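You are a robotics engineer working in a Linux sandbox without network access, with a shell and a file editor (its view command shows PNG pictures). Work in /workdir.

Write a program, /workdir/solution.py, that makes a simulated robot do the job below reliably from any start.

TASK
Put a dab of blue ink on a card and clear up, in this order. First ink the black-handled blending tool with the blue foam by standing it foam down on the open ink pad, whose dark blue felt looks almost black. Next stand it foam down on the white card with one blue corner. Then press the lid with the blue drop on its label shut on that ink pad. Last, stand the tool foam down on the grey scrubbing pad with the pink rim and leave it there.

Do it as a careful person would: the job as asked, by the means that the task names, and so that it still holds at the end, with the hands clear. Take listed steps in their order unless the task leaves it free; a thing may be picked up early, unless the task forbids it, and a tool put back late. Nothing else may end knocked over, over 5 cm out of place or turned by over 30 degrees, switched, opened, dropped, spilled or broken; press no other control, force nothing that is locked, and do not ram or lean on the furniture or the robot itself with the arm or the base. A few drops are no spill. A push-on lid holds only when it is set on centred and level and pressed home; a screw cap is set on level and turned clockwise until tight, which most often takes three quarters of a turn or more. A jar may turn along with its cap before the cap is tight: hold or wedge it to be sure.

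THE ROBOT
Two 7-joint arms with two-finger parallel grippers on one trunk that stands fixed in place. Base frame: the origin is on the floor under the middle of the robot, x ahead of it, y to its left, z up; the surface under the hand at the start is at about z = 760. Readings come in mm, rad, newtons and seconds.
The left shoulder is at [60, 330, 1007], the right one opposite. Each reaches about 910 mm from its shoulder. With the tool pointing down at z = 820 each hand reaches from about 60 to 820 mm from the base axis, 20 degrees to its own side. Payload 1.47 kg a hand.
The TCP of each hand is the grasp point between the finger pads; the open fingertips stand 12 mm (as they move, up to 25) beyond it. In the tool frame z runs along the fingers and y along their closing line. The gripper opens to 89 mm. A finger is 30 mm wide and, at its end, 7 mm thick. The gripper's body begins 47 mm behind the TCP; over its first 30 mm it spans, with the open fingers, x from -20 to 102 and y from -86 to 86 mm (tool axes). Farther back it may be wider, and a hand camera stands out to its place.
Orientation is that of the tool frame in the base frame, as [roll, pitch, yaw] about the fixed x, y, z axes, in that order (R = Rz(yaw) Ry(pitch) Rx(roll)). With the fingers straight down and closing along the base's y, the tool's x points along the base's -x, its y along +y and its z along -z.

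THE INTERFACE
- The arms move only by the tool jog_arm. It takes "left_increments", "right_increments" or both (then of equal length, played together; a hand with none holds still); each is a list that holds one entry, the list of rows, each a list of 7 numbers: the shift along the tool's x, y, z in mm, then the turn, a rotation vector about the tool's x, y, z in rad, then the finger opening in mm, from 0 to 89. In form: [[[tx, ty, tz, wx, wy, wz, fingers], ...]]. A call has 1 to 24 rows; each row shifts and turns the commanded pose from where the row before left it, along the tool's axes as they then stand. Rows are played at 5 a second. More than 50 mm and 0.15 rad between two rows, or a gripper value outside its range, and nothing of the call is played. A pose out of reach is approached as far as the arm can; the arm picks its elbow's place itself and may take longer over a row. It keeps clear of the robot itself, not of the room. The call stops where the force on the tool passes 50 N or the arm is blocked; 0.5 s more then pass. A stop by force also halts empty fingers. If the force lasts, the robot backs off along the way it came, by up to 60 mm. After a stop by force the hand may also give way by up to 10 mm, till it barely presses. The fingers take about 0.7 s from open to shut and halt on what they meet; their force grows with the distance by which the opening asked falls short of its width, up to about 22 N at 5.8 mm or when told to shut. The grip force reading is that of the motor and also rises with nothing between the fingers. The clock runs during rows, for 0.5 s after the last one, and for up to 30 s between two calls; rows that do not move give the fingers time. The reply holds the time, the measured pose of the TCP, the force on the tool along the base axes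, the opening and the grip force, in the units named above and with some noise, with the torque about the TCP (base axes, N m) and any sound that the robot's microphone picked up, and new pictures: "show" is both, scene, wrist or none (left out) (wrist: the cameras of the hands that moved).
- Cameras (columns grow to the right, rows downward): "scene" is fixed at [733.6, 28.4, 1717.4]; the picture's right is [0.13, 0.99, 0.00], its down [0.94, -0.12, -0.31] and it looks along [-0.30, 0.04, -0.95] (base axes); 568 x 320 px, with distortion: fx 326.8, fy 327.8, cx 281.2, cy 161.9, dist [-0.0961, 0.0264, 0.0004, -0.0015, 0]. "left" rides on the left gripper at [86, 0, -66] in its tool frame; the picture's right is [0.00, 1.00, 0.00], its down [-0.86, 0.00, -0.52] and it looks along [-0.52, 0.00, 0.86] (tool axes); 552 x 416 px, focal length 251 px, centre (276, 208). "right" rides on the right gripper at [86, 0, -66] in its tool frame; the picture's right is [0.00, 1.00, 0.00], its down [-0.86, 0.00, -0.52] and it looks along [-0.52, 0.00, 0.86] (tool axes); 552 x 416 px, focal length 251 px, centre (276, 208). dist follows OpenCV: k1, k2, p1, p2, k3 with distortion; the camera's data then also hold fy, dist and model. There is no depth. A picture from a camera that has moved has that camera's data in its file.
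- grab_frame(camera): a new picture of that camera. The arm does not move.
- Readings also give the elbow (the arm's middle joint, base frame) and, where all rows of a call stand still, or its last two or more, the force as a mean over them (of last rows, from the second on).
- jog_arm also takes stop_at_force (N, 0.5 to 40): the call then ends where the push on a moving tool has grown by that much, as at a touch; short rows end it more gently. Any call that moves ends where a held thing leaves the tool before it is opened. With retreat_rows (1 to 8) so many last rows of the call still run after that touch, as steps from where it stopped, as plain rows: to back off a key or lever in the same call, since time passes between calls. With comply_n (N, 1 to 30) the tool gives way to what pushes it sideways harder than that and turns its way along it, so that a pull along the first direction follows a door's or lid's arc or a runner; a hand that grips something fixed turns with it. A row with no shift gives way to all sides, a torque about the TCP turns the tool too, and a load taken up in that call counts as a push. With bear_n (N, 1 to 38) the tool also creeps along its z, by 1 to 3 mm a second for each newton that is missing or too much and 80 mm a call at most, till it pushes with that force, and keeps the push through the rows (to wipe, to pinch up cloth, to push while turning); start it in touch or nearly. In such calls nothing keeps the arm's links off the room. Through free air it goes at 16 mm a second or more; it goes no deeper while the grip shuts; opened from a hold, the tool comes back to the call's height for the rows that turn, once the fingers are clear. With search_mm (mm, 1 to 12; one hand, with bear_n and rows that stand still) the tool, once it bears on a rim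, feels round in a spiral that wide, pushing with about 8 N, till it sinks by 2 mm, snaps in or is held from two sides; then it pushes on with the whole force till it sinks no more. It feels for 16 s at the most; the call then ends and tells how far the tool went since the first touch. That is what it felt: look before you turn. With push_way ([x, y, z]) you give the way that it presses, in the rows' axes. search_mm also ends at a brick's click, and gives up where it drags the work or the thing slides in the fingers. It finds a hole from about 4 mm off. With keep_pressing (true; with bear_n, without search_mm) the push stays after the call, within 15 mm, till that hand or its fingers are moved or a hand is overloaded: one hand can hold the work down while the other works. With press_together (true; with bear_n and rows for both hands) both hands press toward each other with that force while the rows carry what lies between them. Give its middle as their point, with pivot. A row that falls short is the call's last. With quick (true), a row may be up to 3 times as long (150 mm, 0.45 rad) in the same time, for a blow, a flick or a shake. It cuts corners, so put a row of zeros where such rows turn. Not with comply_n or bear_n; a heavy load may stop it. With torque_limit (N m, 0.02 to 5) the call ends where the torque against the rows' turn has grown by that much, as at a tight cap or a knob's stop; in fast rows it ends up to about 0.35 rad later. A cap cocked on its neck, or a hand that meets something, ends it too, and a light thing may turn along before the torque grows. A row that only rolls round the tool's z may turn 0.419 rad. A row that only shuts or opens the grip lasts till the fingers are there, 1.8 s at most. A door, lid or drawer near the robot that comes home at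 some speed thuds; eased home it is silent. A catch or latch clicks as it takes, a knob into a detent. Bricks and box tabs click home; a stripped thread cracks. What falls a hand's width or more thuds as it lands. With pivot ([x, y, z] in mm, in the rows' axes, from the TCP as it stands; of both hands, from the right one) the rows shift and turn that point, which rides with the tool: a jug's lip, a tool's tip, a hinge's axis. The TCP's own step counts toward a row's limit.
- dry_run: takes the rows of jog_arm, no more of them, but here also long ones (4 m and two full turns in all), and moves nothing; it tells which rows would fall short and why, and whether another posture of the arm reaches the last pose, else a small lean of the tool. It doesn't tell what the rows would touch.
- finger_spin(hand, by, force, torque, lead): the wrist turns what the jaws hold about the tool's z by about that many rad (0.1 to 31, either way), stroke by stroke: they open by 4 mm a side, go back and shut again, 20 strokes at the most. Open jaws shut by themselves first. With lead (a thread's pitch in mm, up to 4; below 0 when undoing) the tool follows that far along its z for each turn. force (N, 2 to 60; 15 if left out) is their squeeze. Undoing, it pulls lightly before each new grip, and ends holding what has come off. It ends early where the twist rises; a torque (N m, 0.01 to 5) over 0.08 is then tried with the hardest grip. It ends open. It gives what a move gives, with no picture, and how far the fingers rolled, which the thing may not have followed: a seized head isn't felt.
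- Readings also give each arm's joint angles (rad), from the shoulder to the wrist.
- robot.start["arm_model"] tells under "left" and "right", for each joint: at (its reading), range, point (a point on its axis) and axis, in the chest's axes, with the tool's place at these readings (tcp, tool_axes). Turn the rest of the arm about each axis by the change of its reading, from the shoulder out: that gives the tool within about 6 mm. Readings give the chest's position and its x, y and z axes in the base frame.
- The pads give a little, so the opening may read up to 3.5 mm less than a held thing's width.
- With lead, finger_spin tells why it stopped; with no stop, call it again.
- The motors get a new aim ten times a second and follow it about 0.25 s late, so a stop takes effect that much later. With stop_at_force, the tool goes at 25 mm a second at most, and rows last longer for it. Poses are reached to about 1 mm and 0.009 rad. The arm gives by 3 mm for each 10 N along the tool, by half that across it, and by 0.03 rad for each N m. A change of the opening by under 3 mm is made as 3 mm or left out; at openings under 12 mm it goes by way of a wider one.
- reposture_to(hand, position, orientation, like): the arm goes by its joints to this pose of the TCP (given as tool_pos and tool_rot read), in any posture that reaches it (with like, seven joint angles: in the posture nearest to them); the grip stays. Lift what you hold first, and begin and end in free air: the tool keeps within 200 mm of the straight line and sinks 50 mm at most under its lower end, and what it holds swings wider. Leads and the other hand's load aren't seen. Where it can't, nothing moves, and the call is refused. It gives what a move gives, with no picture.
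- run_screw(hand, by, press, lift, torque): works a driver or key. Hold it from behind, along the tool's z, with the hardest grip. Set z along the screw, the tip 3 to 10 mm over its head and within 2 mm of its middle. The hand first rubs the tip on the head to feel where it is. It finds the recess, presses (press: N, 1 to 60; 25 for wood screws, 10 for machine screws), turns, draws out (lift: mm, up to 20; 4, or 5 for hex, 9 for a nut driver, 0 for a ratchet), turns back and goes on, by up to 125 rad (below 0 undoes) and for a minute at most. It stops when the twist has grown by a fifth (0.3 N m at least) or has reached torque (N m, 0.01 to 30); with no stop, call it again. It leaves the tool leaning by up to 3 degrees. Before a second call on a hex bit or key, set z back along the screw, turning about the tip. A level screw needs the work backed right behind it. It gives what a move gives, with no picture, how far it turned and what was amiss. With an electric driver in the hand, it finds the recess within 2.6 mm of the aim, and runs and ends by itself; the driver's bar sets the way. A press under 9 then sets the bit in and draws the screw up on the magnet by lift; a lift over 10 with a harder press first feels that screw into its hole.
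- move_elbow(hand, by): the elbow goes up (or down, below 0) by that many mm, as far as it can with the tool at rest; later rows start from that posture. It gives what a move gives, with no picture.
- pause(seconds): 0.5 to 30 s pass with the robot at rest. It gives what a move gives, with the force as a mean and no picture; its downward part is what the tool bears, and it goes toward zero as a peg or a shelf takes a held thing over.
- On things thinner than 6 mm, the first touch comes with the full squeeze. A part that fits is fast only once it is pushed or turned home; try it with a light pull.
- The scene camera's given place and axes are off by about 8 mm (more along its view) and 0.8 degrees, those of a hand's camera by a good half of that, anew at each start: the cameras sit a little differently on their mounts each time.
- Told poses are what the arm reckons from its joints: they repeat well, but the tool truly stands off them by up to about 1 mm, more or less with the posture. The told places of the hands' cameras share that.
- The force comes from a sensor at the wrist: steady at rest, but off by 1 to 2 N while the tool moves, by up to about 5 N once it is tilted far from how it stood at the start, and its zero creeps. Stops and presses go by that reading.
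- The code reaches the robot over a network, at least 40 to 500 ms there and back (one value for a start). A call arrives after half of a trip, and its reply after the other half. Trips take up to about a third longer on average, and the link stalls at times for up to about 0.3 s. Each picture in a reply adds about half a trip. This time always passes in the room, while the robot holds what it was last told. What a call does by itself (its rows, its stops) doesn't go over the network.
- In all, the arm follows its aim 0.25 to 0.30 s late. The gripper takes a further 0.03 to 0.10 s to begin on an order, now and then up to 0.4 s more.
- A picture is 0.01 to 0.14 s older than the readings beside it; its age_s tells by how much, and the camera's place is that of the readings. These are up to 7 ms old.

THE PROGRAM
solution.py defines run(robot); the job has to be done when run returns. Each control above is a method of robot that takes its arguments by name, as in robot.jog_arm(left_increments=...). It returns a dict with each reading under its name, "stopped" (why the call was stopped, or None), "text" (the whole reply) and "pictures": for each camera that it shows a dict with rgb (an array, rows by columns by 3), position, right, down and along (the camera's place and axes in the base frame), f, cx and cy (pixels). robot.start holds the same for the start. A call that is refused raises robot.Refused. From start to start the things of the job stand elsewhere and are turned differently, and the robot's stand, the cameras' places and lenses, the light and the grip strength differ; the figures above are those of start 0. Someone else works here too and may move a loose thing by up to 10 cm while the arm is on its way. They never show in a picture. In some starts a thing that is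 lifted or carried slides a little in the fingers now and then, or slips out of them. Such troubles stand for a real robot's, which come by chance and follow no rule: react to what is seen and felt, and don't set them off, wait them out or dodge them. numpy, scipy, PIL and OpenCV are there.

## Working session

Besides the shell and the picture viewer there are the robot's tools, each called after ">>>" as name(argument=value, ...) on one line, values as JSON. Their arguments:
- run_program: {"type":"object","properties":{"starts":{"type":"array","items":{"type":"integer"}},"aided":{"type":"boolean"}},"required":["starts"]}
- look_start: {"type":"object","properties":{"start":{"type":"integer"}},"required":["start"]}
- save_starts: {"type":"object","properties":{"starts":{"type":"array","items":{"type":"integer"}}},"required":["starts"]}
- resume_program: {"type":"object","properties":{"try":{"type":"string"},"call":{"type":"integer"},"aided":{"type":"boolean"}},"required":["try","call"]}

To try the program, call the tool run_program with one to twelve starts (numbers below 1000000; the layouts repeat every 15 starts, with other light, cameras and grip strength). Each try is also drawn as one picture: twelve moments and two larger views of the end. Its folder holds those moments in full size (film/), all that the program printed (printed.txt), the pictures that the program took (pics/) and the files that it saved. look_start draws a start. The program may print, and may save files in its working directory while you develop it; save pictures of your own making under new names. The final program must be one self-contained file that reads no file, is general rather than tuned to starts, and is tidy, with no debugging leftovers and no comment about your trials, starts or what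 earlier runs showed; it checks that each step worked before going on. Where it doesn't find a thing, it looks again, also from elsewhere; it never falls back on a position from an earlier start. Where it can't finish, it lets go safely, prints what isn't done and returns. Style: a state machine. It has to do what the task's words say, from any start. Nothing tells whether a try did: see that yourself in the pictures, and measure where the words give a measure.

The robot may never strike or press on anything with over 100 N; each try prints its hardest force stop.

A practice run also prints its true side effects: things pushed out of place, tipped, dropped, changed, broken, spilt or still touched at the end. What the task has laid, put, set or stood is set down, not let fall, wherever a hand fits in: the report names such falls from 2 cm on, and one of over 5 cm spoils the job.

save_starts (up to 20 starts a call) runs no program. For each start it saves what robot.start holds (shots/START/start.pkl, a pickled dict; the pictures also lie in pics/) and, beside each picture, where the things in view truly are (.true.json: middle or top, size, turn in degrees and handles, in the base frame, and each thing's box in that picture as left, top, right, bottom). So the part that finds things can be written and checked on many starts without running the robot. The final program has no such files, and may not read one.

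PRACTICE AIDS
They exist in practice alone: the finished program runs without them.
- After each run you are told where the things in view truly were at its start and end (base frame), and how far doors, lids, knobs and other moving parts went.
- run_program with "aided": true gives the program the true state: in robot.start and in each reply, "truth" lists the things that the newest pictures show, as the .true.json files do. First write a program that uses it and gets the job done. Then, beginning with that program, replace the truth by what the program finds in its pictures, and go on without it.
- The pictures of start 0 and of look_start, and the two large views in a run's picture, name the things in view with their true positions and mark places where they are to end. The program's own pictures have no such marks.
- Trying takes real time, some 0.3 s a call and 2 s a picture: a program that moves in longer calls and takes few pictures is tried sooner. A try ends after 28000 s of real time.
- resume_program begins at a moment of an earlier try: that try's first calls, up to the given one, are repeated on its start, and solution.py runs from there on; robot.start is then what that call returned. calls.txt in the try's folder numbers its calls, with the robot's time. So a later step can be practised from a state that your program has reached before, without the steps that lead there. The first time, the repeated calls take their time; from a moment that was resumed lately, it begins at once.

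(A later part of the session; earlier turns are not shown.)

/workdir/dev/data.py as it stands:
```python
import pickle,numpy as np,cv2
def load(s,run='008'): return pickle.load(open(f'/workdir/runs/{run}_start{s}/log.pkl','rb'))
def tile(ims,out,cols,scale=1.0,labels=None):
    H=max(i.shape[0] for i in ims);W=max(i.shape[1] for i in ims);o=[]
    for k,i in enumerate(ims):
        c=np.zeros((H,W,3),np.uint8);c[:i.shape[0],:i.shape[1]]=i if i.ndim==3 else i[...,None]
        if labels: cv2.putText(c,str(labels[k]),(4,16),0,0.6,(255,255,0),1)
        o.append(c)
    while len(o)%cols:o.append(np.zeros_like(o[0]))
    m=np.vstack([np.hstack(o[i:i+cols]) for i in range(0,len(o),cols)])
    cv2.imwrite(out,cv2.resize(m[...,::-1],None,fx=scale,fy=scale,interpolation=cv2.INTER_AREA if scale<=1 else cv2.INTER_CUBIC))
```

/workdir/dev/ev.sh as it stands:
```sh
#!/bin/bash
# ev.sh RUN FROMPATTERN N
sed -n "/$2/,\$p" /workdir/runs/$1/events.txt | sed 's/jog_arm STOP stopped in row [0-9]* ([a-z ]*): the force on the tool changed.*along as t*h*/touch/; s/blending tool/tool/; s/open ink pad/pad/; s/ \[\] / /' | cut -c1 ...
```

```bash
cd /workdir && dev/ev.sh 016_start4 inspect_lid 50; grep -n "seat_lid\|recover\|take_lid" runs/016_start4/moves.txt | cut -c1-210 | head -30
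```

```text
inspect_lid r call 76 t 156.0 pic 24
   traced lid [834.8, 100.4, 760.0] tilt 0.0 err [0.8, -0.6, 0.0] -0.3 truetilt 0
take_lid r call 82 t 163.5 pic 26
   before grasp lid [835.1, 101.2, 760.0] tilt 0.0 err [1.1, 0.2, 0.0] -0.1 truetilt 0
   gripped left 68.9 yaw,lean [-64.1, 42.0] off [-0.2, -0.2, 0.2]
seat_lid l call 89 t 180.8 pic 27
   call 91 jog_arm STOP stopped in row 17 (left hand): the held thing left the tool; the commanded pose is now the measured one [658.6, -11.1, 811.5] F [-0.4, 0.1, -0.3] 
>>> seat_lid: the lid slipped out of the fingers
recover l call 92 t 187.6 pic 27
   release at [659.3, -10.1, 787.5] tilt 0.1 yaw,lean [50.1, 41.9] F [-0.2, 0.0, -0.1] rel pad [-60.65, -3.87, 27.5]
inspect_lid l call 94 t 190.3 pic 27
   traced lid [711.1, -10.3, 769.7] tilt 13.7 err [-0.9, 1.7, 0.7] -0.3 truetilt 14
take_lid l call 96 t 193.6 pic 28
>>> take_lid: there is no way to take the lid to the ink pad
recover l call 96 t 193.6 pic 28
inspect_lid l call 98 t 196.0 pic 28
   traced lid [712.0, -10.5, 769.4] tilt 12.9 err [0.0, 1.5, 0.4] -0.2 truetilt 14
take_lid l call 100 t 199.0 pic 29
>>> take_lid: there is no way to take the lid to the ink pad
recover l call 100 t 199.0 pic 29
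inspect_lid l call 102 t 201.4 pic 29
   traced lid [711.8, -10.6, 769.4] tilt 12.7 err [-0.2, 1.4, 0.4] -0.2 truetilt 14
take_lid l call 104 t 203.8 pic 30
>>> take_lid: there is no way to take the lid to the ink pad
recover l call 104 t 203.8 pic 30
inspect_lid l call 106 t 206.2 pic 30
   traced lid [711.7, -10.5, 769.5] tilt 13.1 err [-0.3, 1.5, 0.5] -0.2 truetilt 14
take_lid l call 108 t 208.7 pic 31
>>> take_lid: there is no way to take the lid to the ink pad
recover l call 108 t 208.7 pic 31
inspect_lid l call 110 t 211.1 pic 31
   traced lid [711.9, -10.2, 769.4] tilt 12.9 err [-0.1, 1.8, 0.4] -0.1 truetilt 14
take_lid l call 112 t 214.3 pic 32
>>> take_lid: there is no way to take the lid to the ink pad
recover l call 112 t 214.3 pic 32
inspect_lid l call 114 t 216.9 pic 32
   traced lid [711.8, -10.4, 769.1] tilt 12.9 err [-0.2, 1.6, 0.1] -0.1 truetilt 14
take_lid l call 116 t 219.3 pic 33
>>> take_lid: there is no way to take the lid to the ink pad
recover l call 116 t 219.3 pic 33
inspect_lid l call 118 t 221.7 pic 33
   traced lid [711.8, -10.4, 769.6] tilt 13.0 err [-0.2, 1.6, 0.6] -0.2 truetilt 14
take_lid l call 120 t 224.1 pic 34
>>> take_lid: there is no way to take the lid to the ink pad
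recover l call 120 t 224.1 pic 34
inspect_lid l call 122 t 226.7 pic 34
   traced lid [711.9, -10.5, 769.5] tilt 12.9 err [-0.1, 1.5, 0.5] -0.2 truetilt 14
take_lid l call 124 t 229.9 pic 35
>>> take_lid: there is no way to take the lid to the ink pad
recover l call 124 t 229.9 pic 35
57:83 take_lid r rows 21  grip 89.0 goal [400.0, -600.0, 1000.0] off [1.4, -0.6, 2.3] F [0.0, 0.3, 0.1] T [-0.05, 0.0, 0.0] open 88.9 gf 0.1 q [-0.148, -0.15, -0.489, 2.08, -0.084, 1.199, 0.07] t 168.6 None
58:84 take_lid l rows 24  grip 82.0 goal [834.3, 101.4, 829.3] off [1.1, 0.7, 0.3] F [-0.1, 0.2, -0.7] T [-0.15, -0.05, 0.0] open 81.9 gf 0.0 q [-0.166, 1.363, 0.902, 0.77, -0.29, 0.792, -1.023] t 174.0 None
59:85 take_lid l rows 1  grip 82.0 goal [834.3, 101.4, 829.3] off [1.0, 0.6, 0.6] F [-0.1, 0.2, -0.5] T [-0.15, -0.03, 0.0] open 81.9 gf 0.0 q [-0.166, 1.363, 0.902, 0.77, -0.29, 0.792, -1.021] t 174.8 None
60:87 take_lid l rows 3  grip 82.0 goal [834.6, 102.2, 819.9] off [-0.6, -0.3, -0.2] F [-0.4, 0.4, -1.0] T [-0.19, -0.08, 0.03] open 81.9 gf 0.1 q [-0.171, 1.372, 0.901, 0.785, -0.29, 0.773, -1.028] t 176.2 Non
61:88 take_lid l rows 13 4.5 grip 82.0 goal [834.0, 101.9, 784.3] off [0.2, 0.0, -0.2] F [-0.3, 0.3, 0.0] T [-0.08, -0.04, 0.02] open 81.9 gf 0.1 q [-0.148, 1.442, 0.892, 0.742, -0.286, 0.747, -1.066] t 179.4 N
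62:89 take_lid l rows 2  grip 0.0 goal [834.2, 101.9, 784.1] off [0.2, 0.1, 0.4] F [-0.2, 0.2, -0.1] T [-0.09, -0.04, 0.02] open 68.9 gf 27.8 q [-0.148, 1.44, 0.892, 0.742, -0.286, 0.747, -1.066] t 180.8 None
63:90 seat_lid l rows 3  grip 0.0 goal [834.4, 102.0, 812.5] off [-0.3, 0.0, -0.4] F [-0.1, 0.5, -0.6] T [-0.16, -0.04, -0.01] open 68.9 gf 27.7 q [-0.166, 1.384, 0.892, 0.777, -0.281, 0.766, -1.04] t 182.1 Non
64:91 seat_lid l rows 21  grip 0.0 goal [650.4, -16.5, 812.5] off [8.2, 5.4, -1.0] F [-0.4, 0.1, -0.3] T [0.0, -0.13, -0.1] open 0.0 gf 21.5 q [1.225, 1.22, -0.934, 1.145, 0.147, 1.051, 1.56] t 186.2 stopped in
65:92 seat_lid l rows 4  grip 0.0 goal [658.6, -11.1, 811.5] off [0.3, 0.1, 0.5] F [-0.2, 0.0, -0.1] T [-0.03, -0.1, -0.1] open 0.0 gf 21.5 q [1.227, 1.218, -0.934, 1.147, 0.145, 1.047, 1.559] t 187.6 None
66:93 recover l rows 2  grip 24.0 goal [658.9, -11.0, 812.0] off [-0.1, 0.0, -0.5] F [0.0, 0.0, -0.1] T [-0.02, -0.09, -0.08] open 24.1 gf 0.2 q [1.227, 1.218, -0.934, 1.147, 0.145, 1.045, 1.56] t 188.9 None
67:94 recover l rows 4  grip 24.0 goal [658.8, -11.0, 900.8] off [-0.2, 0.0, -0.0] F [-0.2, -0.1, -0.5] T [0.02, -0.12, -0.09] open 24.1 gf 0.0 q [1.232, 1.094, -0.97, 1.107, 0.099, 1.171, 1.494] t 190.3 None
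69:97 recover l rows 2  grip 89.0 goal [620.2, -10.0, 889.2] off [-0.1, 0.0, 0.2] F [-0.2, 0.1, -0.6] T [-0.06, -0.11, -0.06] open 88.5 gf 0.1 q [1.222, 0.567, -0.695, 1.852, 0.038, 0.403, 0.665] t 194.8 None
70:98 recover l rows 3  grip 89.0 goal [620.1, -10.0, 890.6] off [0.3, -0.9, -0.3] F [0.0, 0.6, -0.6] T [-0.13, -0.08, -0.1] open 88.9 gf 0.1 q [1.223, 0.567, -0.695, 1.848, 0.038, 0.407, 0.667] t 196.0 None
72:101 recover l rows 2  grip 89.0 goal [689.9, 23.2, 878.8] off [0.0, 0.1, 0.0] F [0.0, 0.6, -0.7] T [-0.16, -0.05, -0.03] open 88.5 gf 0.2 q [0.229, 0.62, 0.211, 1.623, 0.401, 0.496, -0.946] t 200.2 None
73:102 recover l rows 3  grip 89.0 goal [689.9, 23.3, 890.6] off [-0.3, 0.0, -0.3] F [0.0, 0.5, -0.6] T [-0.16, -0.04, -0.02] open 88.5 gf 0.1 q [0.23, 0.6, 0.208, 1.62, 0.394, 0.518, -0.934] t 201.4 None
75:105 recover l rows 2  grip 89.0 goal [677.7, 7.8, 878.2] off [0.1, 0.1, 0.2] F [-0.2, 0.1, -0.5] T [-0.09, -0.09, -0.03] open 88.5 gf 0.1 q [0.639, 0.571, -0.168, 1.749, 0.244, 0.293, -0.175] t 205.0 None
76:106 recover l rows 3  grip 89.0 goal [677.8, 7.9, 890.6] off [-0.1, -0.7, 0.1] F [-0.3, 0.3, -0.5] T [-0.12, -0.1, -0.04] open 88.9 gf 0.0 q [0.646, 0.552, -0.176, 1.744, 0.234, 0.319, -0.166] t 206.2 None
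78:109 recover l rows 2  grip 89.0 goal [672.5, -10.8, 877.9] off [0.0, -0.2, 0.2] F [-0.6, 0.2, -0.6] T [-0.07, -0.17, -0.07] open 88.5 gf 0.0 q [1.072, 0.714, -0.62, 1.634, 0.105, 0.464, 0.627] t 209.9 None
79:110 recover l rows 3  grip 89.0 goal [672.5, -11.0, 890.6] off [-0.2, -0.4, 0.4] F [-0.3, 0.1, -1.0] T [-0.05, -0.16, -0.06] open 88.9 gf 0.1 q [1.077, 0.695, -0.627, 1.625, 0.096, 0.49, 0.625] t 211.1 None
81:113 recover l rows 2  grip 89.0 goal [691.4, 22.4, 878.4] off [0.0, 0.1, 0.0] F [-0.3, 0.4, -0.5] T [-0.12, -0.07, 0.02] open 88.9 gf 0.0 q [0.223, 0.627, 0.22, 1.618, 0.382, 0.49, -0.932] t 215.7 None
82:114 recover l rows 3  grip 89.0 goal [691.4, 22.5, 890.5] off [-0.5, -0.4, 0.3] F [0.4, 0.3, -0.6] T [-0.14, 0.0, -0.04] open 88.9 gf 0.1 q [0.227, 0.606, 0.216, 1.614, 0.377, 0.513, -0.918] t 216.9 None
84:117 recover l rows 2  grip 89.0 goal [677.2, 8.8, 877.6] off [0.1, 0.0, 0.1] F [-0.3, 0.3, -0.5] T [-0.11, -0.11, -0.03] open 88.5 gf 0.0 q [0.618, 0.567, -0.147, 1.754, 0.241, 0.291, -0.183] t 220.5 None
85:118 recover l rows 3  grip 89.0 goal [677.3, 8.8, 890.8] off [0.6, -0.4, 0.4] F [-0.2, 0.3, -0.8] T [-0.13, -0.1, -0.04] open 88.9 gf 0.1 q [0.625, 0.548, -0.155, 1.745, 0.232, 0.321, -0.175] t 221.7 None
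87:121 recover l rows 2  grip 89.0 goal [671.8, -11.1, 877.5] off [0.1, 0.0, 0.2] F [0.5, 0.0, -0.2] T [-0.04, 0.02, -0.04] open 88.5 gf 0.1 q [1.07, 0.714, -0.616, 1.635, 0.087, 0.461, 0.639] t 225.5 None
88:122 recover l rows 3  grip 89.0 goal [671.9, -11.1, 890.8] off [0.3, -0.3, 0.5] F [-0.5, 0.2, -0.8] T [-0.06, -0.16, -0.06] open 88.9 gf 0.0 q [1.075, 0.693, -0.623, 1.627, 0.08, 0.489, 0.637] t 226.7 None
90:125 recover l rows 2  grip 89.0 goal [690.8, 22.9, 877.4] off [0.1, 0.0, 0.3] F [0.1, 0.7, -0.3] T [-0.16, -0.02, -0.03] open 88.5 gf 0.0 q [0.209, 0.628, 0.236, 1.618, 0.377, 0.496, -0.929] t 231.1 None
91:126 recover l rows 3  grip 89.0 goal [690.9, 22.9, 890.8] off [-0.4, 0.0, -0.0] F [0.2, 0.6, -0.1] T [-0.14, 0.0, -0.03] open 88.5 gf 0.2 q [0.211, 0.607, 0.23, 1.613, 0.372, 0.52, -0.915] t 232.3 None
93:129 recover l rows 2  grip 89.0 goal [677.4, 7.6, 878.7] off [-0.2, 0.0, -0.1] F [0.1, 0.5, -0.5] T [-0.13, -0.06, -0.07] open 88.5 gf 0.2 q [0.632, 0.569, -0.159, 1.752, 0.215, 0.291, -0.148] t 236.0 None
94:130 recover l rows 3  grip 89.0 goal [677.2, 7.6, 890.6] off [0.2, 0.0, -0.0] F [-0.1, 0.2, -0.7] T [-0.09, -0.09, -0.04] open 88.9 gf 0.0 q [0.637, 0.548, -0.166, 1.747, 0.208, 0.318, -0.141] t 237.2 None
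```

View /workdir/runs/016_start4/film.png

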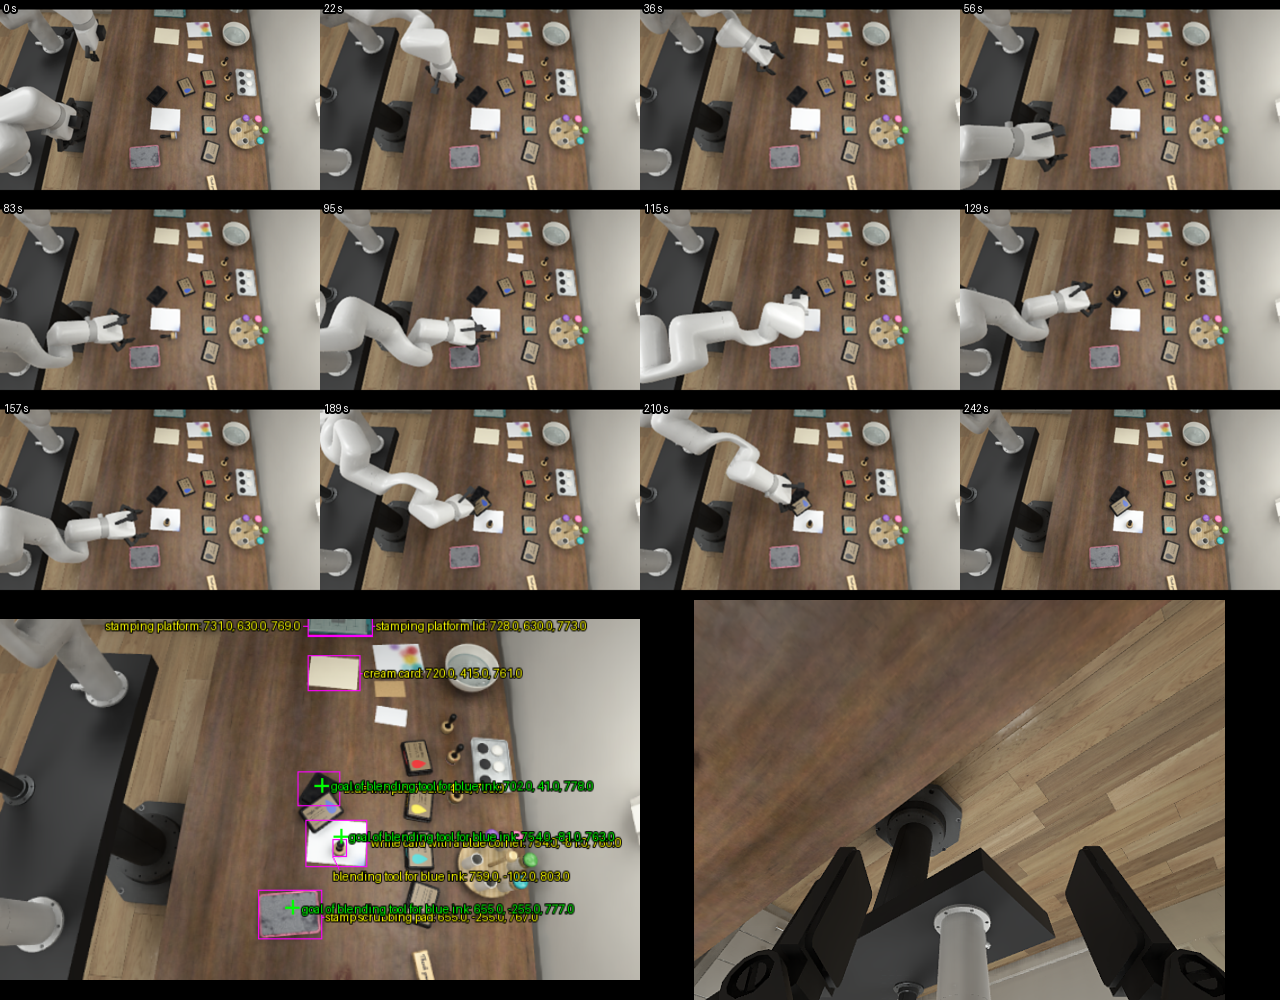

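```bash
cd /workdir/dev && cat common.py && cat show.py && python show.py 016_start4 'range(26,30)' r
```

```text
import sys,pickle,time
from data import *
exec(''.join(open(f'/workdir/src/{n}.py').read() for n in ('a_head','b_things','c_vision')))
NAMES={PAD:'blue ink pad',LID:'blue ink pad lid',CARD:'white card with a blue corner',SCRUBBER:'stamp scrubbing pad',TOOL:'blending tool for blue ink'}
def true_pose(T,th):
    t=T[NAMES[th]]
    if th is CARD:
        c=np.array(t['own_corners']); return level([*c.mean(0)[:2],760],bearing(c[3]-c[0]+c[2]-c[1]))
    if th is TOOL:
        f=np.array(T['blue foam pad']['centre']); a=np.array(t['centre'])-f; a/=norm(a)
        return Pose(f-3*a,turn(swing_to(a)))
    return level([*t['centre'][:2],t['centre'][2]-th.height/2],rad(t['yaw']))
def draw(im,v,th,pose,c=(0,255,0),k=1):
    for pts in th.body:
        h=cv2.convexHull(np.round(((v.project(pose(pts))+.5)*k-.5)*8).astype(np.int32)); cv2.polylines(im,[h],True,c,1,cv2.LINE_AA,3)
def classes(v):
    im=np.full(v.rgb.shape,110,np.float32)
    for n,c in dict(black=(0,0,0),pale=(255,255,255),tan=(230,200,0),blue=(0,0,255),pink=(255,0,200)).items():
        a=np.clip(v.colour[n]*.5+.5,0,1)[...,None]; im=im*(1-a)+a*np.array(c)
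    im[v.free==0]=im[v.free==0]*.5+np.array([0,100,0]); return im.astype(np.uint8)
M=pickle.load(open('/workdir/dev/mounts2.pkl','rb'))
def views8(s):
    L=load(s); out=[]
    for l in L:
        o=L[1 if l['hand']=='right' else 9]; lens=Pose(o['p'],o['R']).inverse()*told_pose(o['pic'])
        hue=View(o['pic'],lens,89,np.zeros(6),None).hue
        v=View(l['pic'],lens,l['opening'],M[s,l['hand']][:6],hue); v.T=l['truth']; v.desk=M[s,l['hand']][6]; v.name=l['name']; v.side=l['hand']; v.read=Pose(l['p'],l['R']); out.append(v)
    return out
def views0(run):
    out=[]; hues={}
    for n,h,r,g in pickle.load(open(f'/workdir/runs/{run}_start0/log.pkl','rb')):
        if h=='scene': continue
        hand=Pose(r[h+'_tool_pos'],Rotation.from_euler('xyz',r[h+'_tool_rot']).as_matrix()); pic=g['pictures'][h]
        v=View(pic,hand.inverse()*told_pose(pic),r[h+'_opening'],np.zeros(6),hues.get(h)); hues[h]=v.hue; v.T={t['name']:t for t in g.get('truth',[])}; v.name=n; v.side=h; v.desk=760; out.append(v)
    return out
def in_sight(view, thing, pose):
    span = np.linspace(-0.45, 0.45, 7)
    points = pose(np.array(list(itertools.product(span, span, (0.1, 0.5, 0.9)))) * thing.size)
    return float(sample(view.free, view.project(points)[None]).mean())
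def error(th,pose,tp):
    return float(norm((pose(th.middle)-tp(th.middle))[:2])), float(np.degrees(np.arccos(min(1,pose.R[:,2]@tp.R[:,2])) if th is TOOL else wrap(2*(pose.yaw-tp.yaw))/2))
def viewsN(run):
    D=pickle.load(open(f'/workdir/runs/{run}/log.pkl','rb')); out=[]
    class L(list):
        def __getitem__(s,i):
            l=D['log'][i]; pic=dict(l['pic']); pic['rgb']=cv2.imdecode(pic['rgb'],1); h=l['hand']
            v=View(pic,Pose(*l['lens']),l['opening'],D['mount'][h],D['hue'][h]); v.T=l['truth']; v.desk=D['desk']; v.l=l; v.name=l['state']
            v.poses={t:Pose(*l['poses'][t.name]) for t in NAMES if t.name in l['poses']}; v.held=l['held'] and Pose(*l['held']); return v
        def __len__(s): return len(D['log'])
    return L()
from common import *
V=viewsN(sys.argv[1]); idx=eval(sys.argv[2]); mode=sys.argv[3] if len(sys.argv)>3 else 'r'; ims=[];lab=[]
for i in idx:
    v=V[i]
    if 'r' in mode: ims.append(v.rgb.astype(np.uint8)); lab.append(f'{i} {v.name}')
    if 'c' in mode: ims.append(classes(v)); lab.append(i)
tile(ims,'/workdir/dev/a.png',4 if len(ims)>6 else 3 if len(ims)>4 else 2,.8 if len(ims)>6 else 1,lab)
```

View /workdir/dev/a.png

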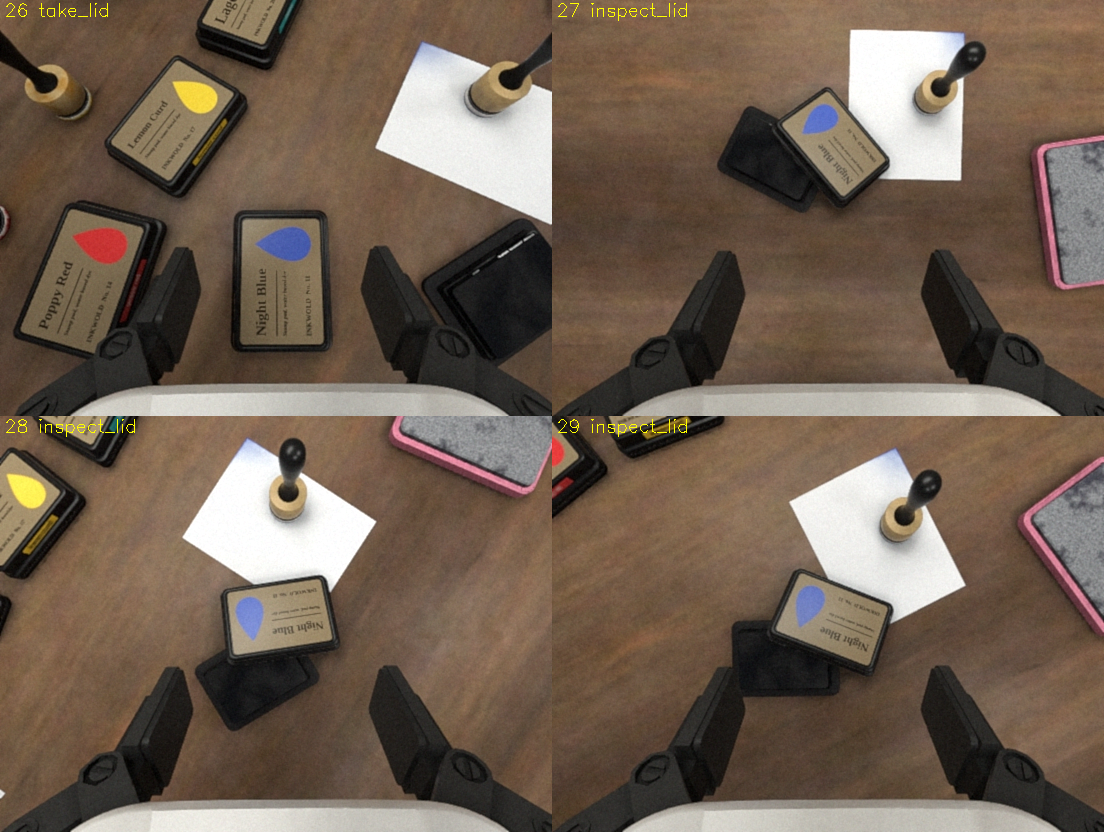

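>>> run_program(starts=[5,6,8,9,11,12,13,14], aided=true)

```text
start 5: the program ran to its end; ended at 304 s after 139 calls; force stops 0; side effects: none; picture: runs/017_start5/film.png
truly, at the start (base frame, mm): blending tool for blue ink middle [703.0, -106.0, 773.0], turned -84.0 degrees; blue ink pad middle [588.0, 119.0, 768.0], turned -48.0 degrees; white card with a blue corner middle [689.0, -24.0, 761.0], its own corners [[620.0, 31.0, 760.0], [619.0, -77.0, 760.0], [759.0, -78.0, 760.0], [759.0, 30.0, 760.0]], 100% lying open; stamp scrubbing pad middle [477.0, -239.0, 767.0], turned 93.0 degrees; blue foam pad middle [742.0, -101.0, 779.0], turned -84.0 degrees; ink roller middle [667.0, -470.0, 767.0], turned -90.0 degrees
truly, at the end (base frame, mm): blending tool for blue ink middle [476.0, -241.0, 816.0], turned -144.0 degrees; white card with a blue corner middle [689.0, -24.0, 761.0], its own corners [[620.0, 31.0, 760.0], [619.0, -77.0, 760.0], [759.0, -78.0, 760.0], [759.0, 30.0, 760.0]], 100% lying open; stamp scrubbing pad middle [477.0, -239.0, 767.0], turned 93.0 degrees; ink roller middle [667.0, -470.0, 767.0], turned -90.0 degrees; rubber roller middle [734.0, -470.0, 776.0], turned to 1.8 degrees (shut 0.0, open 360.0); blue foam pad middle [476.0, -241.0, 777.0], turned -144.0 degrees
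truly, parts that move: heat tool switch turns from -12 (shut) to 12 (open) degrees: -12 at the start, -12 to -12 on the way, -12 at the end; rubber roller turns from 0 (shut) to 360 (open) degrees: 1.8 at the start, 1.8 to 1.8 on the way, 1.8 at the end; stamping platform lid turns from 0 (shut) to 171 (open) degrees: -0.5 at the start, -0.5 to -0.5 on the way, -0.5 at the end
Done: stand the tool on the ink pad
Done: stand the tool on the card
Done: press the lid shut on the ink pad
Done: leave the tool on the scrubbing pad
All done.
calls 139 pics 39 time 304.0 cpu 19

start 6: the program ran to its end; ended at 458 s after 264 calls; force stops 0; side effects: none; picture: runs/017_start6/film.png
truly, at the start (base frame, mm): blending tool for blue ink middle [703.0, -106.0, 773.0], turned -84.0 degrees; blue ink pad middle [609.0, 91.0, 768.0], turned 123.0 degrees; white card with a blue corner middle [689.0, -24.0, 761.0], its own corners [[620.0, 31.0, 760.0], [619.0, -77.0, 760.0], [759.0, -78.0, 760.0], [759.0, 30.0, 760.0]], 100% lying open; stamp scrubbing pad middle [486.0, -268.0, 767.0], turned -133.0 degrees; ink roller middle [667.0, -470.0, 767.0], turned -90.0 degrees; blue foam pad middle [742.0, -101.0, 779.0], turned -84.0 degrees; rubber roller middle [734.0, -470.0, 776.0], turned to 1.8 degrees (shut 0.0, open 360.0); blue ink pad lid middle [784.0, 151.0, 767.0], turned -64.0 degrees; rubber stamp middle [905.0, -300.0, 772.0], turned -76.0 degrees; black ink pad lid middle [904.0, -165.0, 772.0], turned -106.0 degrees; craft heat tool middle [696.0, -585.0, 785.0], turned -90.0 degrees; black ink pad middle [904.0, -165.0, 768.0], turned -106.0 degrees; heat tool switch middle [755.0, -586.0, 815.0], turned to -12.0 degrees (shut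 -12.0, open 12.0); star stamp middle [905.0, -390.0, 772.0], turned -117.0 degrees; cream card middle [670.0, 465.0, 761.0], its own corners [[602.0, 521.0, 760.0], [598.0, 413.0, 760.0], [738.0, 408.0, 760.0], [742.0, 516.0, 760.0]], 100% lying open; flower stamp middle [905.0, -470.0, 772.0], turned -80.0 degrees
truly, at the end (base frame, mm): blending tool for blue ink middle [696.0, -37.0, 803.0], turned -157.0 degrees; blue ink pad middle [610.0, 95.0, 768.0], turned 123.0 degrees; white card with a blue corner middle [689.0, -24.0, 760.0], its own corners [[619.0, 31.0, 760.0], [619.0, -77.0, 760.0], [758.0, -78.0, 760.0], [759.0, 30.0, 760.0]], 100% lying open; stamp scrubbing pad middle [486.0, -268.0, 767.0], turned -133.0 degrees; embosser lever middle [667.0, -790.0, 875.0], turned to -0.0 degrees (shut 0.0, open 33.0); ink roller middle [667.0, -470.0, 767.0], turned -90.0 degrees; stamping platform lid middle [678.0, 680.0, 773.0], turned to -0.5 degrees (shut 0.0, open 171.0); stamping platform middle [681.0, 680.0, 769.0], turned -90.0 degrees; craft heat tool middle [696.0, -585.0, 785.0], turned -90.0 degrees; cream card middle [670.0, 465.0, 761.0], its own corners [[602.0, 521.0, 760.0], [598.0, 413.0, 760.0], [738.0, 408.0, 760.0], [742.0, 516.0, 760.0]], 100% lying open; heat tool switch middle [755.0, -586.0, 815.0], turned to -12.0 degrees (shut -12.0, open 12.0); seal embosser middle [687.0, -790.0, 803.0], turned -90.0 degrees; rubber roller middle [734.0, -470.0, 776.0], turned to 1.8 degrees (shut 0.0, open 360.0); embosser die middle [710.0, -790.0, 783.0], slid to -0.0 (shut 0.0, open 8.0)
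truly, parts that move: rubber roller turns from 0 (shut) to 360 (open) degrees: 1.8 at the start, 1.8 to 1.8 on the way, 1.8 at the end; heat tool switch turns from -12 (shut) to 12 (open) degrees: -12 at the start, -12 to -12 on the way, -12 at the end; embosser lever turns from 0 (shut) to 33 (open) degrees: -0 at the start, -0 to -0 on the way, -0 at the end; embosser die slides from 0 (shut) to 8 (open) mm: -0 at the start, -0 to -0 on the way, -0 at the end; stamping platform lid turns from 0 (shut) to 171 (open) degrees: -0.5 at the start, -0.5 to -0.5 on the way, -0.5 at the end
Done: stand the tool on the ink pad
Done: stand the tool on the card
Done: press the lid shut on the ink pad
inspect_tool: the left arm fell short of its aim
inspect_tool: the left arm fell short of its aim
place_tool: the left arm fell short of its aim
inspect_tool: the left arm fell short of its aim
inspect_tool: the left arm fell short of its aim
place_tool: the left arm fell short of its aim
inspect_tool: the left arm fell short of its aim
inspect_tool: the left arm fell short of its aim
place_tool: the left arm fell short of its aim
inspect_tool: the left arm fell short of its aim
Not done: leave the tool on the scrubbing pad
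calls 264 pics 60 time 458.0 cpu 25

start 8: the program ran to its end; ended at 499 s after 254 calls; force stops 0; side effects: none; picture: runs/017_start8/film.png
truly, at the start (base frame, mm): blending tool for blue ink middle [753.0, -106.0, 773.0], turned -84.0 degrees; blue ink pad middle [698.0, 98.0, 768.0], turned 51.0 degrees; white card with a blue corner middle [739.0, -24.0, 761.0], its own corners [[670.0, 31.0, 760.0], [669.0, -77.0, 760.0], [809.0, -78.0, 760.0], [809.0, 30.0, 760.0]], 100% lying open; stamp scrubbing pad middle [517.0, -241.0, 767.0], turned 21.0 degrees; ink roller middle [717.0, -470.0, 767.0], turned -90.0 degrees; blue foam pad middle [792.0, -101.0, 779.0], turned -84.0 degrees; rubber roller middle [784.0, -470.0, 776.0], turned to 1.8 degrees (shut 0.0, open 360.0)
truly, at the end (base frame, mm): blending tool for blue ink middle [747.0, -41.0, 803.0], turned 180.0 degrees; blue ink pad middle [684.0, 95.0, 768.0], turned 44.0 degrees; white card with a blue corner middle [739.0, -24.0, 760.0], its own corners [[669.0, 31.0, 760.0], [669.0, -77.0, 760.0], [809.0, -78.0, 760.0], [809.0, 30.0, 760.0]], 100% lying open; stamp scrubbing pad middle [517.0, -241.0, 767.0], turned 21.0 degrees; embosser lever middle [717.0, -790.0, 875.0], turned to -0.0 degrees (shut 0.0, open 33.0); ink roller middle [717.0, -470.0, 767.0], turned -90.0 degrees; stamping platform lid middle [728.0, 680.0, 773.0], turned to -0.5 degrees (shut 0.0, open 171.0); stamping platform middle [731.0, 680.0, 769.0], turned -90.0 degrees; craft heat tool middle [746.0, -585.0, 785.0], turned -90.0 degrees; cream card middle [720.0, 465.0, 761.0], its own corners [[652.0, 521.0, 760.0], [648.0, 413.0, 760.0], [788.0, 408.0, 760.0], [792.0, 516.0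, 760.0]], 100% lying open; heat tool switch middle [805.0, -586.0, 815.0], turned to -12.0 degrees (shut -12.0, open 12.0)
truly, parts that move: rubber roller turns from 0 (shut) to 360 (open) degrees: 1.8 at the start, 1.8 to 1.8 on the way, 1.8 at the end; embosser lever turns from 0 (shut) to 33 (open) degrees: -0 at the start, -0 to -0 on the way, -0 at the end; heat tool switch turns from -12 (shut) to 12 (open) degrees: -12 at the start, -12 to -12 on the way, -12 at the end; stamping platform lid turns from 0 (shut) to 171 (open) degrees: -0.5 at the start, -0.5 to -0.5 on the way, -0.5 at the end
Done: stand the tool on the ink pad
Done: stand the tool on the card
seat_lid: the ink pad is not where it was
seat_lid: the ink pad is not where it was
seat_lid: the ink pad is not where it was
seat_lid: the ink pad is not where it was
seat_lid: the ink pad is not where it was
seat_lid: the ink pad is not where it was
seat_lid: the ink pad is not where it was
seat_lid: the ink pad is not where it was
seat_lid: the ink pad is not where it was
Not done: press the lid shut on the ink pad
Not done: leave the tool on the scrubbing pad
calls 254 pics 56 time 498.8 cpu 24

start 9: the program ran to its end; ended at 271 s after 139 calls; force stops 0; side effects: none; picture: runs/017_start9/film.png
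truly, at the start (base frame, mm): blending tool for blue ink middle [653.0, -156.0, 773.0], turned -84.0 degrees; blue ink pad middle [578.0, 59.0, 768.0], turned -98.0 degrees; white card with a blue corner middle [639.0, -74.0, 761.0], its own corners [[570.0, -19.0, 760.0], [569.0, -127.0, 760.0], [709.0, -128.0, 760.0], [709.0, -20.0, 760.0]], 100% lying open; stamp scrubbing pad middle [424.0, -340.0, 767.0], turned 88.0 degrees; blue ink pad lid middle [734.0, 101.0, 767.0], turned -64.0 degrees; cream card middle [620.0, 415.0, 761.0], its own corners [[552.0, 471.0, 760.0], [548.0, 363.0, 760.0], [688.0, 358.0, 760.0], [692.0, 466.0, 760.0]], 100% lying open; blue foam pad middle [691.0, -151.0, 779.0], turned -84.0 degrees
truly, at the end (base frame, mm): blending tool for blue ink middle [423.0, -340.0, 816.0], turned -138.0 degrees; white card with a blue corner middle [639.0, -74.0, 761.0], its own corners [[570.0, -19.0, 760.0], [569.0, -127.0, 760.0], [709.0, -128.0, 760.0], [709.0, -20.0, 760.0]], 100% lying open; stamp scrubbing pad middle [424.0, -340.0, 767.0], turned 88.0 degrees; ink roller middle [617.0, -520.0, 767.0], turned -90.0 degrees; stamping platform lid middle [628.0, 630.0, 773.0], turned to -0.5 degrees (shut 0.0, open 171.0); stamping platform middle [631.0, 630.0, 769.0], turned -90.0 degrees; blue foam pad middle [423.0, -340.0, 777.0], turned -138.0 degrees; rubber roller middle [684.0, -520.0, 776.0], turned to 1.8 degrees (shut 0.0, open 360.0); cream card middle [620.0, 415.0, 761.0], its own corners [[552.0, 471.0, 760.0], [548.0, 363.0, 760.0], [688.0, 358.0, 760.0], [692.0, 466.0, 760.0]], 100% lying open
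truly, parts that move: rubber roller turns from 0 (shut) to 360 (open) degrees: 1.8 at the start, 1.8 to 1.8 on the way, 1.8 at the end; heat tool switch turns from -12 (shut) to 12 (open) degrees: -12 at the start, -12 to -12 on the way, -12 at the end; stamping platform lid turns from 0 (shut) to 171 (open) degrees: -0.5 at the start, -0.5 to -0.5 on the way, -0.5 at the end
Done: stand the tool on the ink pad
Done: stand the tool on the card
Done: press the lid shut on the ink pad
Done: leave the tool on the scrubbing pad
All done.
calls 139 pics 39 time 270.6 cpu 20

start 11: the program ran to its end; ended at 332 s after 165 calls; force stops 0; side effects: none; picture: runs/017_start11/film.png
truly, at the start (base frame, mm): blending tool for blue ink middle [703.0, -106.0, 773.0], turned -84.0 degrees; blue ink pad middle [634.0, 89.0, 768.0], turned 81.0 degrees; white card with a blue corner middle [689.0, -24.0, 761.0], its own corners [[620.0, 31.0, 760.0], [619.0, -77.0, 760.0], [759.0, -78.0, 760.0], [759.0, 30.0, 760.0]], 100% lying open; stamp scrubbing pad middle [532.0, -141.0, 767.0], turned 14.0 degrees; ink roller middle [667.0, -470.0, 767.0], turned -90.0 degrees; rubber roller middle [734.0, -470.0, 776.0], turned to 1.8 degrees (shut 0.0, open 360.0); rubber stamp middle [905.0, -300.0, 772.0], turned -76.0 degrees; craft heat tool middle [696.0, -585.0, 785.0], turned -90.0 degrees; black ink pad lid middle [904.0, -165.0, 772.0], turned -106.0 degrees; heat tool switch middle [755.0, -586.0, 815.0], turned to -12.0 degrees (shut -12.0, open 12.0); black ink pad middle [904.0, -165.0, 768.0], turned -106.0 degrees; star stamp middle [905.0, -390.0, 772.0], turned -117.0 degrees; flower stamp middle [905.0, -470.0, 772.0], turned -80.0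 degrees
truly, at the end (base frame, mm): blending tool for blue ink middle [534.0, -138.0, 816.0], turned -160.0 degrees; blue ink pad middle [641.0, 85.0, 768.0], turned 81.0 degrees; white card with a blue corner middle [689.0, -24.0, 761.0], its own corners [[620.0, 31.0, 760.0], [619.0, -77.0, 760.0], [759.0, -78.0, 760.0], [759.0, 30.0, 760.0]], 100% lying open; stamp scrubbing pad middle [532.0, -141.0, 767.0], turned 14.0 degrees; ink roller middle [667.0, -470.0, 767.0], turned -90.0 degrees; stamping platform lid middle [678.0, 680.0, 773.0], turned to -0.5 degrees (shut 0.0, open 171.0); craft heat tool middle [696.0, -585.0, 785.0], turned -90.0 degrees; stamping platform middle [681.0, 680.0, 769.0], turned -90.0 degrees; cream card middle [670.0, 465.0, 761.0], its own corners [[602.0, 521.0, 760.0], [598.0, 413.0, 760.0], [738.0, 408.0, 760.0], [742.0, 516.0, 760.0]], 100% lying open; heat tool switch middle [755.0, -586.0, 815.0], turned to -12.0 degrees (shut -12.0, open 12.0); seal embosser middle [687.0, -790.0, 803.0], turned -90.0 degrees; rubber roller middle [734.0, -470.0, 776.0], turned to 1.8 degrees (shut 0.0, open 360.0)
truly, parts that move: rubber roller turns from 0 (shut) to 360 (open) degrees: 1.8 at the start, 1.8 to 1.8 on the way, 1.8 at the end; heat tool switch turns from -12 (shut) to 12 (open) degrees: -12 at the start, -12 to -12 on the way, -12 at the end; stamping platform lid turns from 0 (shut) to 171 (open) degrees: -0.5 at the start, -0.5 to -0.5 on the way, -0.5 at the end
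Done: stand the tool on the ink pad
Done: stand the tool on the card
seat_lid: the lid slipped out of the fingers
seat_lid: the lid slipped out of the fingers
seat_lid: the lid slipped out of the fingers
Done: press the lid shut on the ink pad
Done: leave the tool on the scrubbing pad
All done.
calls 165 pics 43 time 331.6 cpu 21

start 12: the program ran to its end; ended at 495 s after 272 calls; force stops 0; side effects: none; picture: runs/017_start12/film.png
truly, at the start (base frame, mm): blending tool for blue ink middle [653.0, -106.0, 773.0], turned -84.0 degrees; blue ink pad middle [614.0, 126.0, 768.0], turned 163.0 degrees; white card with a blue corner middle [639.0, -24.0, 761.0], its own corners [[570.0, 31.0, 760.0], [569.0, -77.0, 760.0], [709.0, -78.0, 760.0], [709.0, 30.0, 760.0]], 100% lying open; stamp scrubbing pad middle [570.0, -350.0, 767.0], turned 171.0 degrees; ink roller middle [617.0, -470.0, 767.0], turned -90.0 degrees; rubber roller middle [684.0, -470.0, 776.0], turned to 1.8 degrees (shut 0.0, open 360.0); blue foam pad middle [692.0, -101.0, 779.0], turned -84.0 degrees; rubber stamp middle [855.0, -300.0, 772.0], turned -76.0 degrees; star stamp middle [855.0, -390.0, 772.0], turned -117.0 degrees; heat tool switch middle [705.0, -586.0, 815.0], turned to -12.0 degrees (shut -12.0, open 12.0); craft heat tool middle [646.0, -585.0, 785.0], turned -90.0 degrees; black ink pad lid middle [854.0, -165.0, 772.0], turned -106.0 degrees; blue ink pad lid middle [734.0, 151.0, 767.0], turned -64.0 degrees; black ink pad middle [854.0, -165.0, 768.0], turned -106.0 degrees; flower stamp middle [855.0, -470.0, 772.0], turned -80.0 degrees; cream card middle [620.0, 465.0, 761.0], its own corners [[552.0, 521.0, 760.0], [548.0, 413.0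, 760.0], [688.0, 408.0, 760.0], [692.0, 516.0, 760.0]], 100% lying open
truly, at the end (base frame, mm): blending tool for blue ink middle [613.0, 123.0, 818.0], turned -150.0 degrees; blue ink pad middle [614.0, 125.0, 768.0], turned 163.0 degrees; white card with a blue corner middle [639.0, -24.0, 761.0], its own corners [[570.0, 31.0, 760.0], [569.0, -77.0, 760.0], [709.0, -78.0, 760.0], [709.0, 30.0, 760.0]], 100% lying open; stamp scrubbing pad middle [570.0, -350.0, 767.0], turned 171.0 degrees; ink roller middle [617.0, -470.0, 767.0], turned -90.0 degrees; craft heat tool middle [646.0, -585.0, 785.0], turned -90.0 degrees; cream card middle [620.0, 465.0, 761.0], its own corners [[552.0, 521.0, 760.0], [548.0, 413.0, 760.0], [688.0, 408.0, 760.0], [692.0, 516.0, 760.0]], 100% lying open; rubber roller middle [684.0, -470.0, 776.0], turned to 1.8 degrees (shut 0.0, open 360.0)
truly, parts that move: rubber roller turns from 0 (shut) to 360 (open) degrees: 1.8 at the start, 1.8 to 1.8 on the way, 1.8 at the end; heat tool switch turns from -12 (shut) to 12 (open) degrees: -12 at the start, -12 to -12 on the way, -12 at the end; stamping platform lid turns from 0 (shut) to 171 (open) degrees: -0.5 at the start, -0.5 to -0.5 on the way, -0.5 at the end
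Done: stand the tool on the ink pad
place_tool: the left arm fell short of its aim
place_tool: the left arm fell short of its aim
place_tool: the left arm fell short of its aim
place_tool: the left arm fell short of its aim
place_tool: the left arm fell short of its aim
place_tool: the left arm fell short of its aim
place_tool: the left arm fell short of its aim
place_tool: the left arm fell short of its aim
place_tool: the left arm fell short of its aim
place_tool: the left arm fell short of its aim
place_tool: the left arm fell short of its aim
Not done: stand the tool on the card
Not done: press the lid shut on the ink pad
Not done: leave the tool on the scrubbing pad
calls 272 pics 61 time 495.0 cpu 26

start 13: the program ran to its end; ended at 283 s after 156 calls; force stops 0; side effects: none; picture: runs/017_start13/film.png
truly, at the start (base frame, mm): blending tool for blue ink middle [753.0, -56.0, 773.0], turned -84.0 degrees; blue ink pad middle [647.0, 176.0, 768.0], turned 114.0 degrees; white card with a blue corner middle [739.0, 26.0, 761.0], its own corners [[670.0, 81.0, 760.0], [669.0, -27.0, 760.0], [809.0, -28.0, 760.0], [809.0, 80.0, 760.0]], 100% lying open; stamp scrubbing pad middle [612.0, -139.0, 767.0], turned 110.0 degrees; embosser lever middle [717.0, -740.0, 875.0], turned to -0.0 degrees (shut 0.0, open 33.0); seal embosser middle [737.0, -740.0, 803.0], turned -90.0 degrees; embosser die middle [760.0, -740.0, 783.0], slid to -0.0 (shut 0.0, open 8.0); craft heat tool middle [746.0, -535.0, 785.0], turned -90.0 degrees; cream card middle [720.0, 515.0, 761.0], its own corners [[652.0, 571.0, 760.0], [648.0, 463.0, 760.0], [788.0, 458.0, 760.0], [792.0, 566.0, 760.0]], 100% lying open; blue ink pad lid middle [834.0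, 201.0, 767.0], turned -64.0 degrees
truly, at the end (base frame, mm): blending tool for blue ink middle [610.0, -137.0, 816.0], turned -167.0 degrees; white card with a blue corner middle [739.0, 26.0, 761.0], its own corners [[670.0, 81.0, 760.0], [669.0, -27.0, 760.0], [809.0, -28.0, 760.0], [809.0, 80.0, 760.0]], 100% lying open; stamp scrubbing pad middle [612.0, -139.0, 767.0], turned 110.0 degrees; embosser lever middle [717.0, -740.0, 875.0], turned to -0.0 degrees (shut 0.0, open 33.0); cream card middle [720.0, 515.0, 761.0], its own corners [[652.0, 571.0, 760.0], [648.0, 463.0, 760.0], [788.0, 458.0, 760.0], [792.0, 566.0, 760.0]], 100% lying open; stamping platform lid middle [728.0, 730.0, 773.0], turned to -0.5 degrees (shut 0.0, open 171.0); ink roller middle [717.0, -420.0, 767.0], turned -90.0 degrees; stamping platform middle [731.0, 730.0, 769.0], turned -90.0 degrees; craft heat tool middle [746.0, -535.0, 785.0], turned -90.0 degrees; seal embosser middle [737.0, -740.0, 803.0], turned -90.0 degrees; embosser die middle [760.0, -740.0, 783.0], slid to -0.0 (shut 0.0, open 8.0)
truly, parts that move: embosser lever turns from 0 (shut) to 33 (open) degrees: -0 at the start, -0 to -0 on the way, -0 at the end; embosser die slides from 0 (shut) to 8 (open) mm: -0 at the start, -0 to -0 on the way, -0 at the end; stamping platform lid turns from 0 (shut) to 171 (open) degrees: -0.5 at the start, -0.5 to -0.5 on the way, -0.5 at the end; rubber roller turns from 0 (shut) to 360 (open) degrees: 1.8 at the start, 1.8 to 1.8 on the way, 1.8 at the end; heat tool switch turns from -12 (shut) to 12 (open) degrees: -12 at the start, -12 to -12 on the way, -12 at the end
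Done: stand the tool on the ink pad
place_tool: the left arm fell short of its aim
Done: stand the tool on the card
Done: press the lid shut on the ink pad
place_tool: the left arm fell short of its aim
Done: leave the tool on the scrubbing pad
All done.
calls 156 pics 40 time 282.8 cpu 21

start 14: the program ran to its end; ended at 239 s after 136 calls; force stops 0; side effects: none; picture: runs/017_start14/film.png
truly, at the start (base frame, mm): blending tool for blue ink middle [703.0, -106.0, 773.0], turned -84.0 degrees; blue ink pad middle [662.0, 122.0, 768.0], turned 53.0 degrees; white card with a blue corner middle [689.0, -24.0, 761.0], its own corners [[620.0, 31.0, 760.0], [619.0, -77.0, 760.0], [759.0, -78.0, 760.0], [759.0, 30.0, 760.0]], 100% lying open; stamp scrubbing pad middle [525.0, -260.0, 767.0], turned 169.0 degrees; blue ink pad lid middle [784.0, 151.0, 767.0], turned -64.0 degrees; cream card middle [670.0, 465.0, 761.0], its own corners [[602.0, 521.0, 760.0], [598.0, 413.0, 760.0], [738.0, 408.0, 760.0], [742.0, 516.0, 760.0]], 100% lying open; white gift tag blank middle [835.0, 330.0, 761.0], its own corners [[796.0, 361.0, 760.0], [790.0, 307.0, 760.0], [875.0, 299.0, 760.0], [880.0, 352.0, 760.0]], 100% lying open; ink roller middle [667.0, -470.0, 767.0], turned -90.0 degrees; blue foam pad middle [742.0, -101.0, 779.0], turned -84.0 degrees; red ink pad lid middle [900.0, 205.0, 772.0], turned -79.0 degrees; red ink pad middle [900.0, 205.0, 768.0], turned -79.0 degrees; kraft gift tag blank middle [832.0, 420.0, 761.0], its own corners [[787.0, 443.0, 760.0], [792.0, 389.0, 760.0], [877.0, 397.0, 760.0], [872.0, 450.0, 760.0]], 100% lying open; rubber roller middle [734.0, -470.0, 776.0], turned to 1.8 degrees (shut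 0.0, open 360.0); yellow ink pad lid middle [904.0, 82.0, 772.0], turned -97.0 degrees; yellow ink pad middle [904.0, 82.0, 768.0], turned -97.0 degrees
truly, at the end (base frame, mm): blending tool for blue ink middle [689.0, -26.0, 803.0], turned -171.0 degrees; blue ink pad middle [659.0, 109.0, 768.0], turned 52.0 degrees; white card with a blue corner middle [689.0, -24.0, 760.0], its own corners [[620.0, 31.0, 760.0], [619.0, -77.0, 760.0], [759.0, -78.0, 760.0], [759.0, 30.0, 760.0]], 100% lying open; stamp scrubbing pad middle [525.0, -260.0, 767.0], turned 169.0 degrees; embosser lever middle [667.0, -790.0, 875.0], turned to -0.0 degrees (shut 0.0, open 33.0); ink roller middle [667.0, -470.0, 767.0], turned -90.0 degrees; stamping platform lid middle [678.0, 680.0, 773.0], turned to -0.5 degrees (shut 0.0, open 171.0); craft heat tool middle [696.0, -585.0, 785.0], turned -90.0 degrees; stamping platform middle [681.0, 680.0, 769.0], turned -90.0 degrees; cream card middle [670.0, 465.0, 761.0], its own corners [[602.0, 521.0, 760.0], [598.0, 413.0, 760.0], [738.0, 408.0, 760.0], [742.0, 516.0, 760.0]], 100% lying open; heat tool switch middle [755.0, -586.0, 815.0], turned to -12.0 degrees (shut -12.0, open 12.0); seal embosser middle [687.0, -790.0, 803.0], turned -90.0 degrees; rubber roller middle [734.0, -470.0, 776.0], turned to 1.8 degrees (shut 0.0, open 360.0); embosser die middle [710.0, -790.0, 783.0], slid to -0.0 (shut 0.0, open 8.0)
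truly, parts that move: rubber roller turns from 0 (shut) to 360 (open) degrees: 1.8 at the start, 1.8 to 1.8 on the way, 1.8 at the end; embosser lever turns from 0 (shut) to 33 (open) degrees: -0 at the start, -0 to -0 on the way, -0 at the end; heat tool switch turns from -12 (shut) to 12 (open) degrees: -12 at the start, -12 to -12 on the way, -12 at the end; embosser die slides from 0 (shut) to 8 (open) mm: -0 at the start, -0 to -0 on the way, -0 at the end; stamping platform lid turns from 0 (shut) to 171 (open) degrees: -0.5 at the start, -0.5 to -0.5 on the way, -0.5 at the end
Done: stand the tool on the ink pad
place_tool: the left arm fell short of its aim
Done: stand the tool on the card
seat_lid: the lid slipped out of the fingers
take_lid: there is no way to take the lid to the ink pad
take_lid: there is no way to take the lid to the ink pad
take_lid: there is no way to take the lid to the ink pad
take_lid: there is no way to take the lid to the ink pad
take_lid: there is no way to take the lid to the ink pad
take_lid: there is no way to take the lid to the ink pad
take_lid: there is no way to take the lid to the ink pad
take_lid: there is no way to take the lid to the ink pad
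take_lid: there is no way to take the lid to the ink pad
Not done: press the lid shut on the ink pad
Not done: leave the tool on the scrubbing pad
calls 136 pics 37 time 238.9 cpu 18
```

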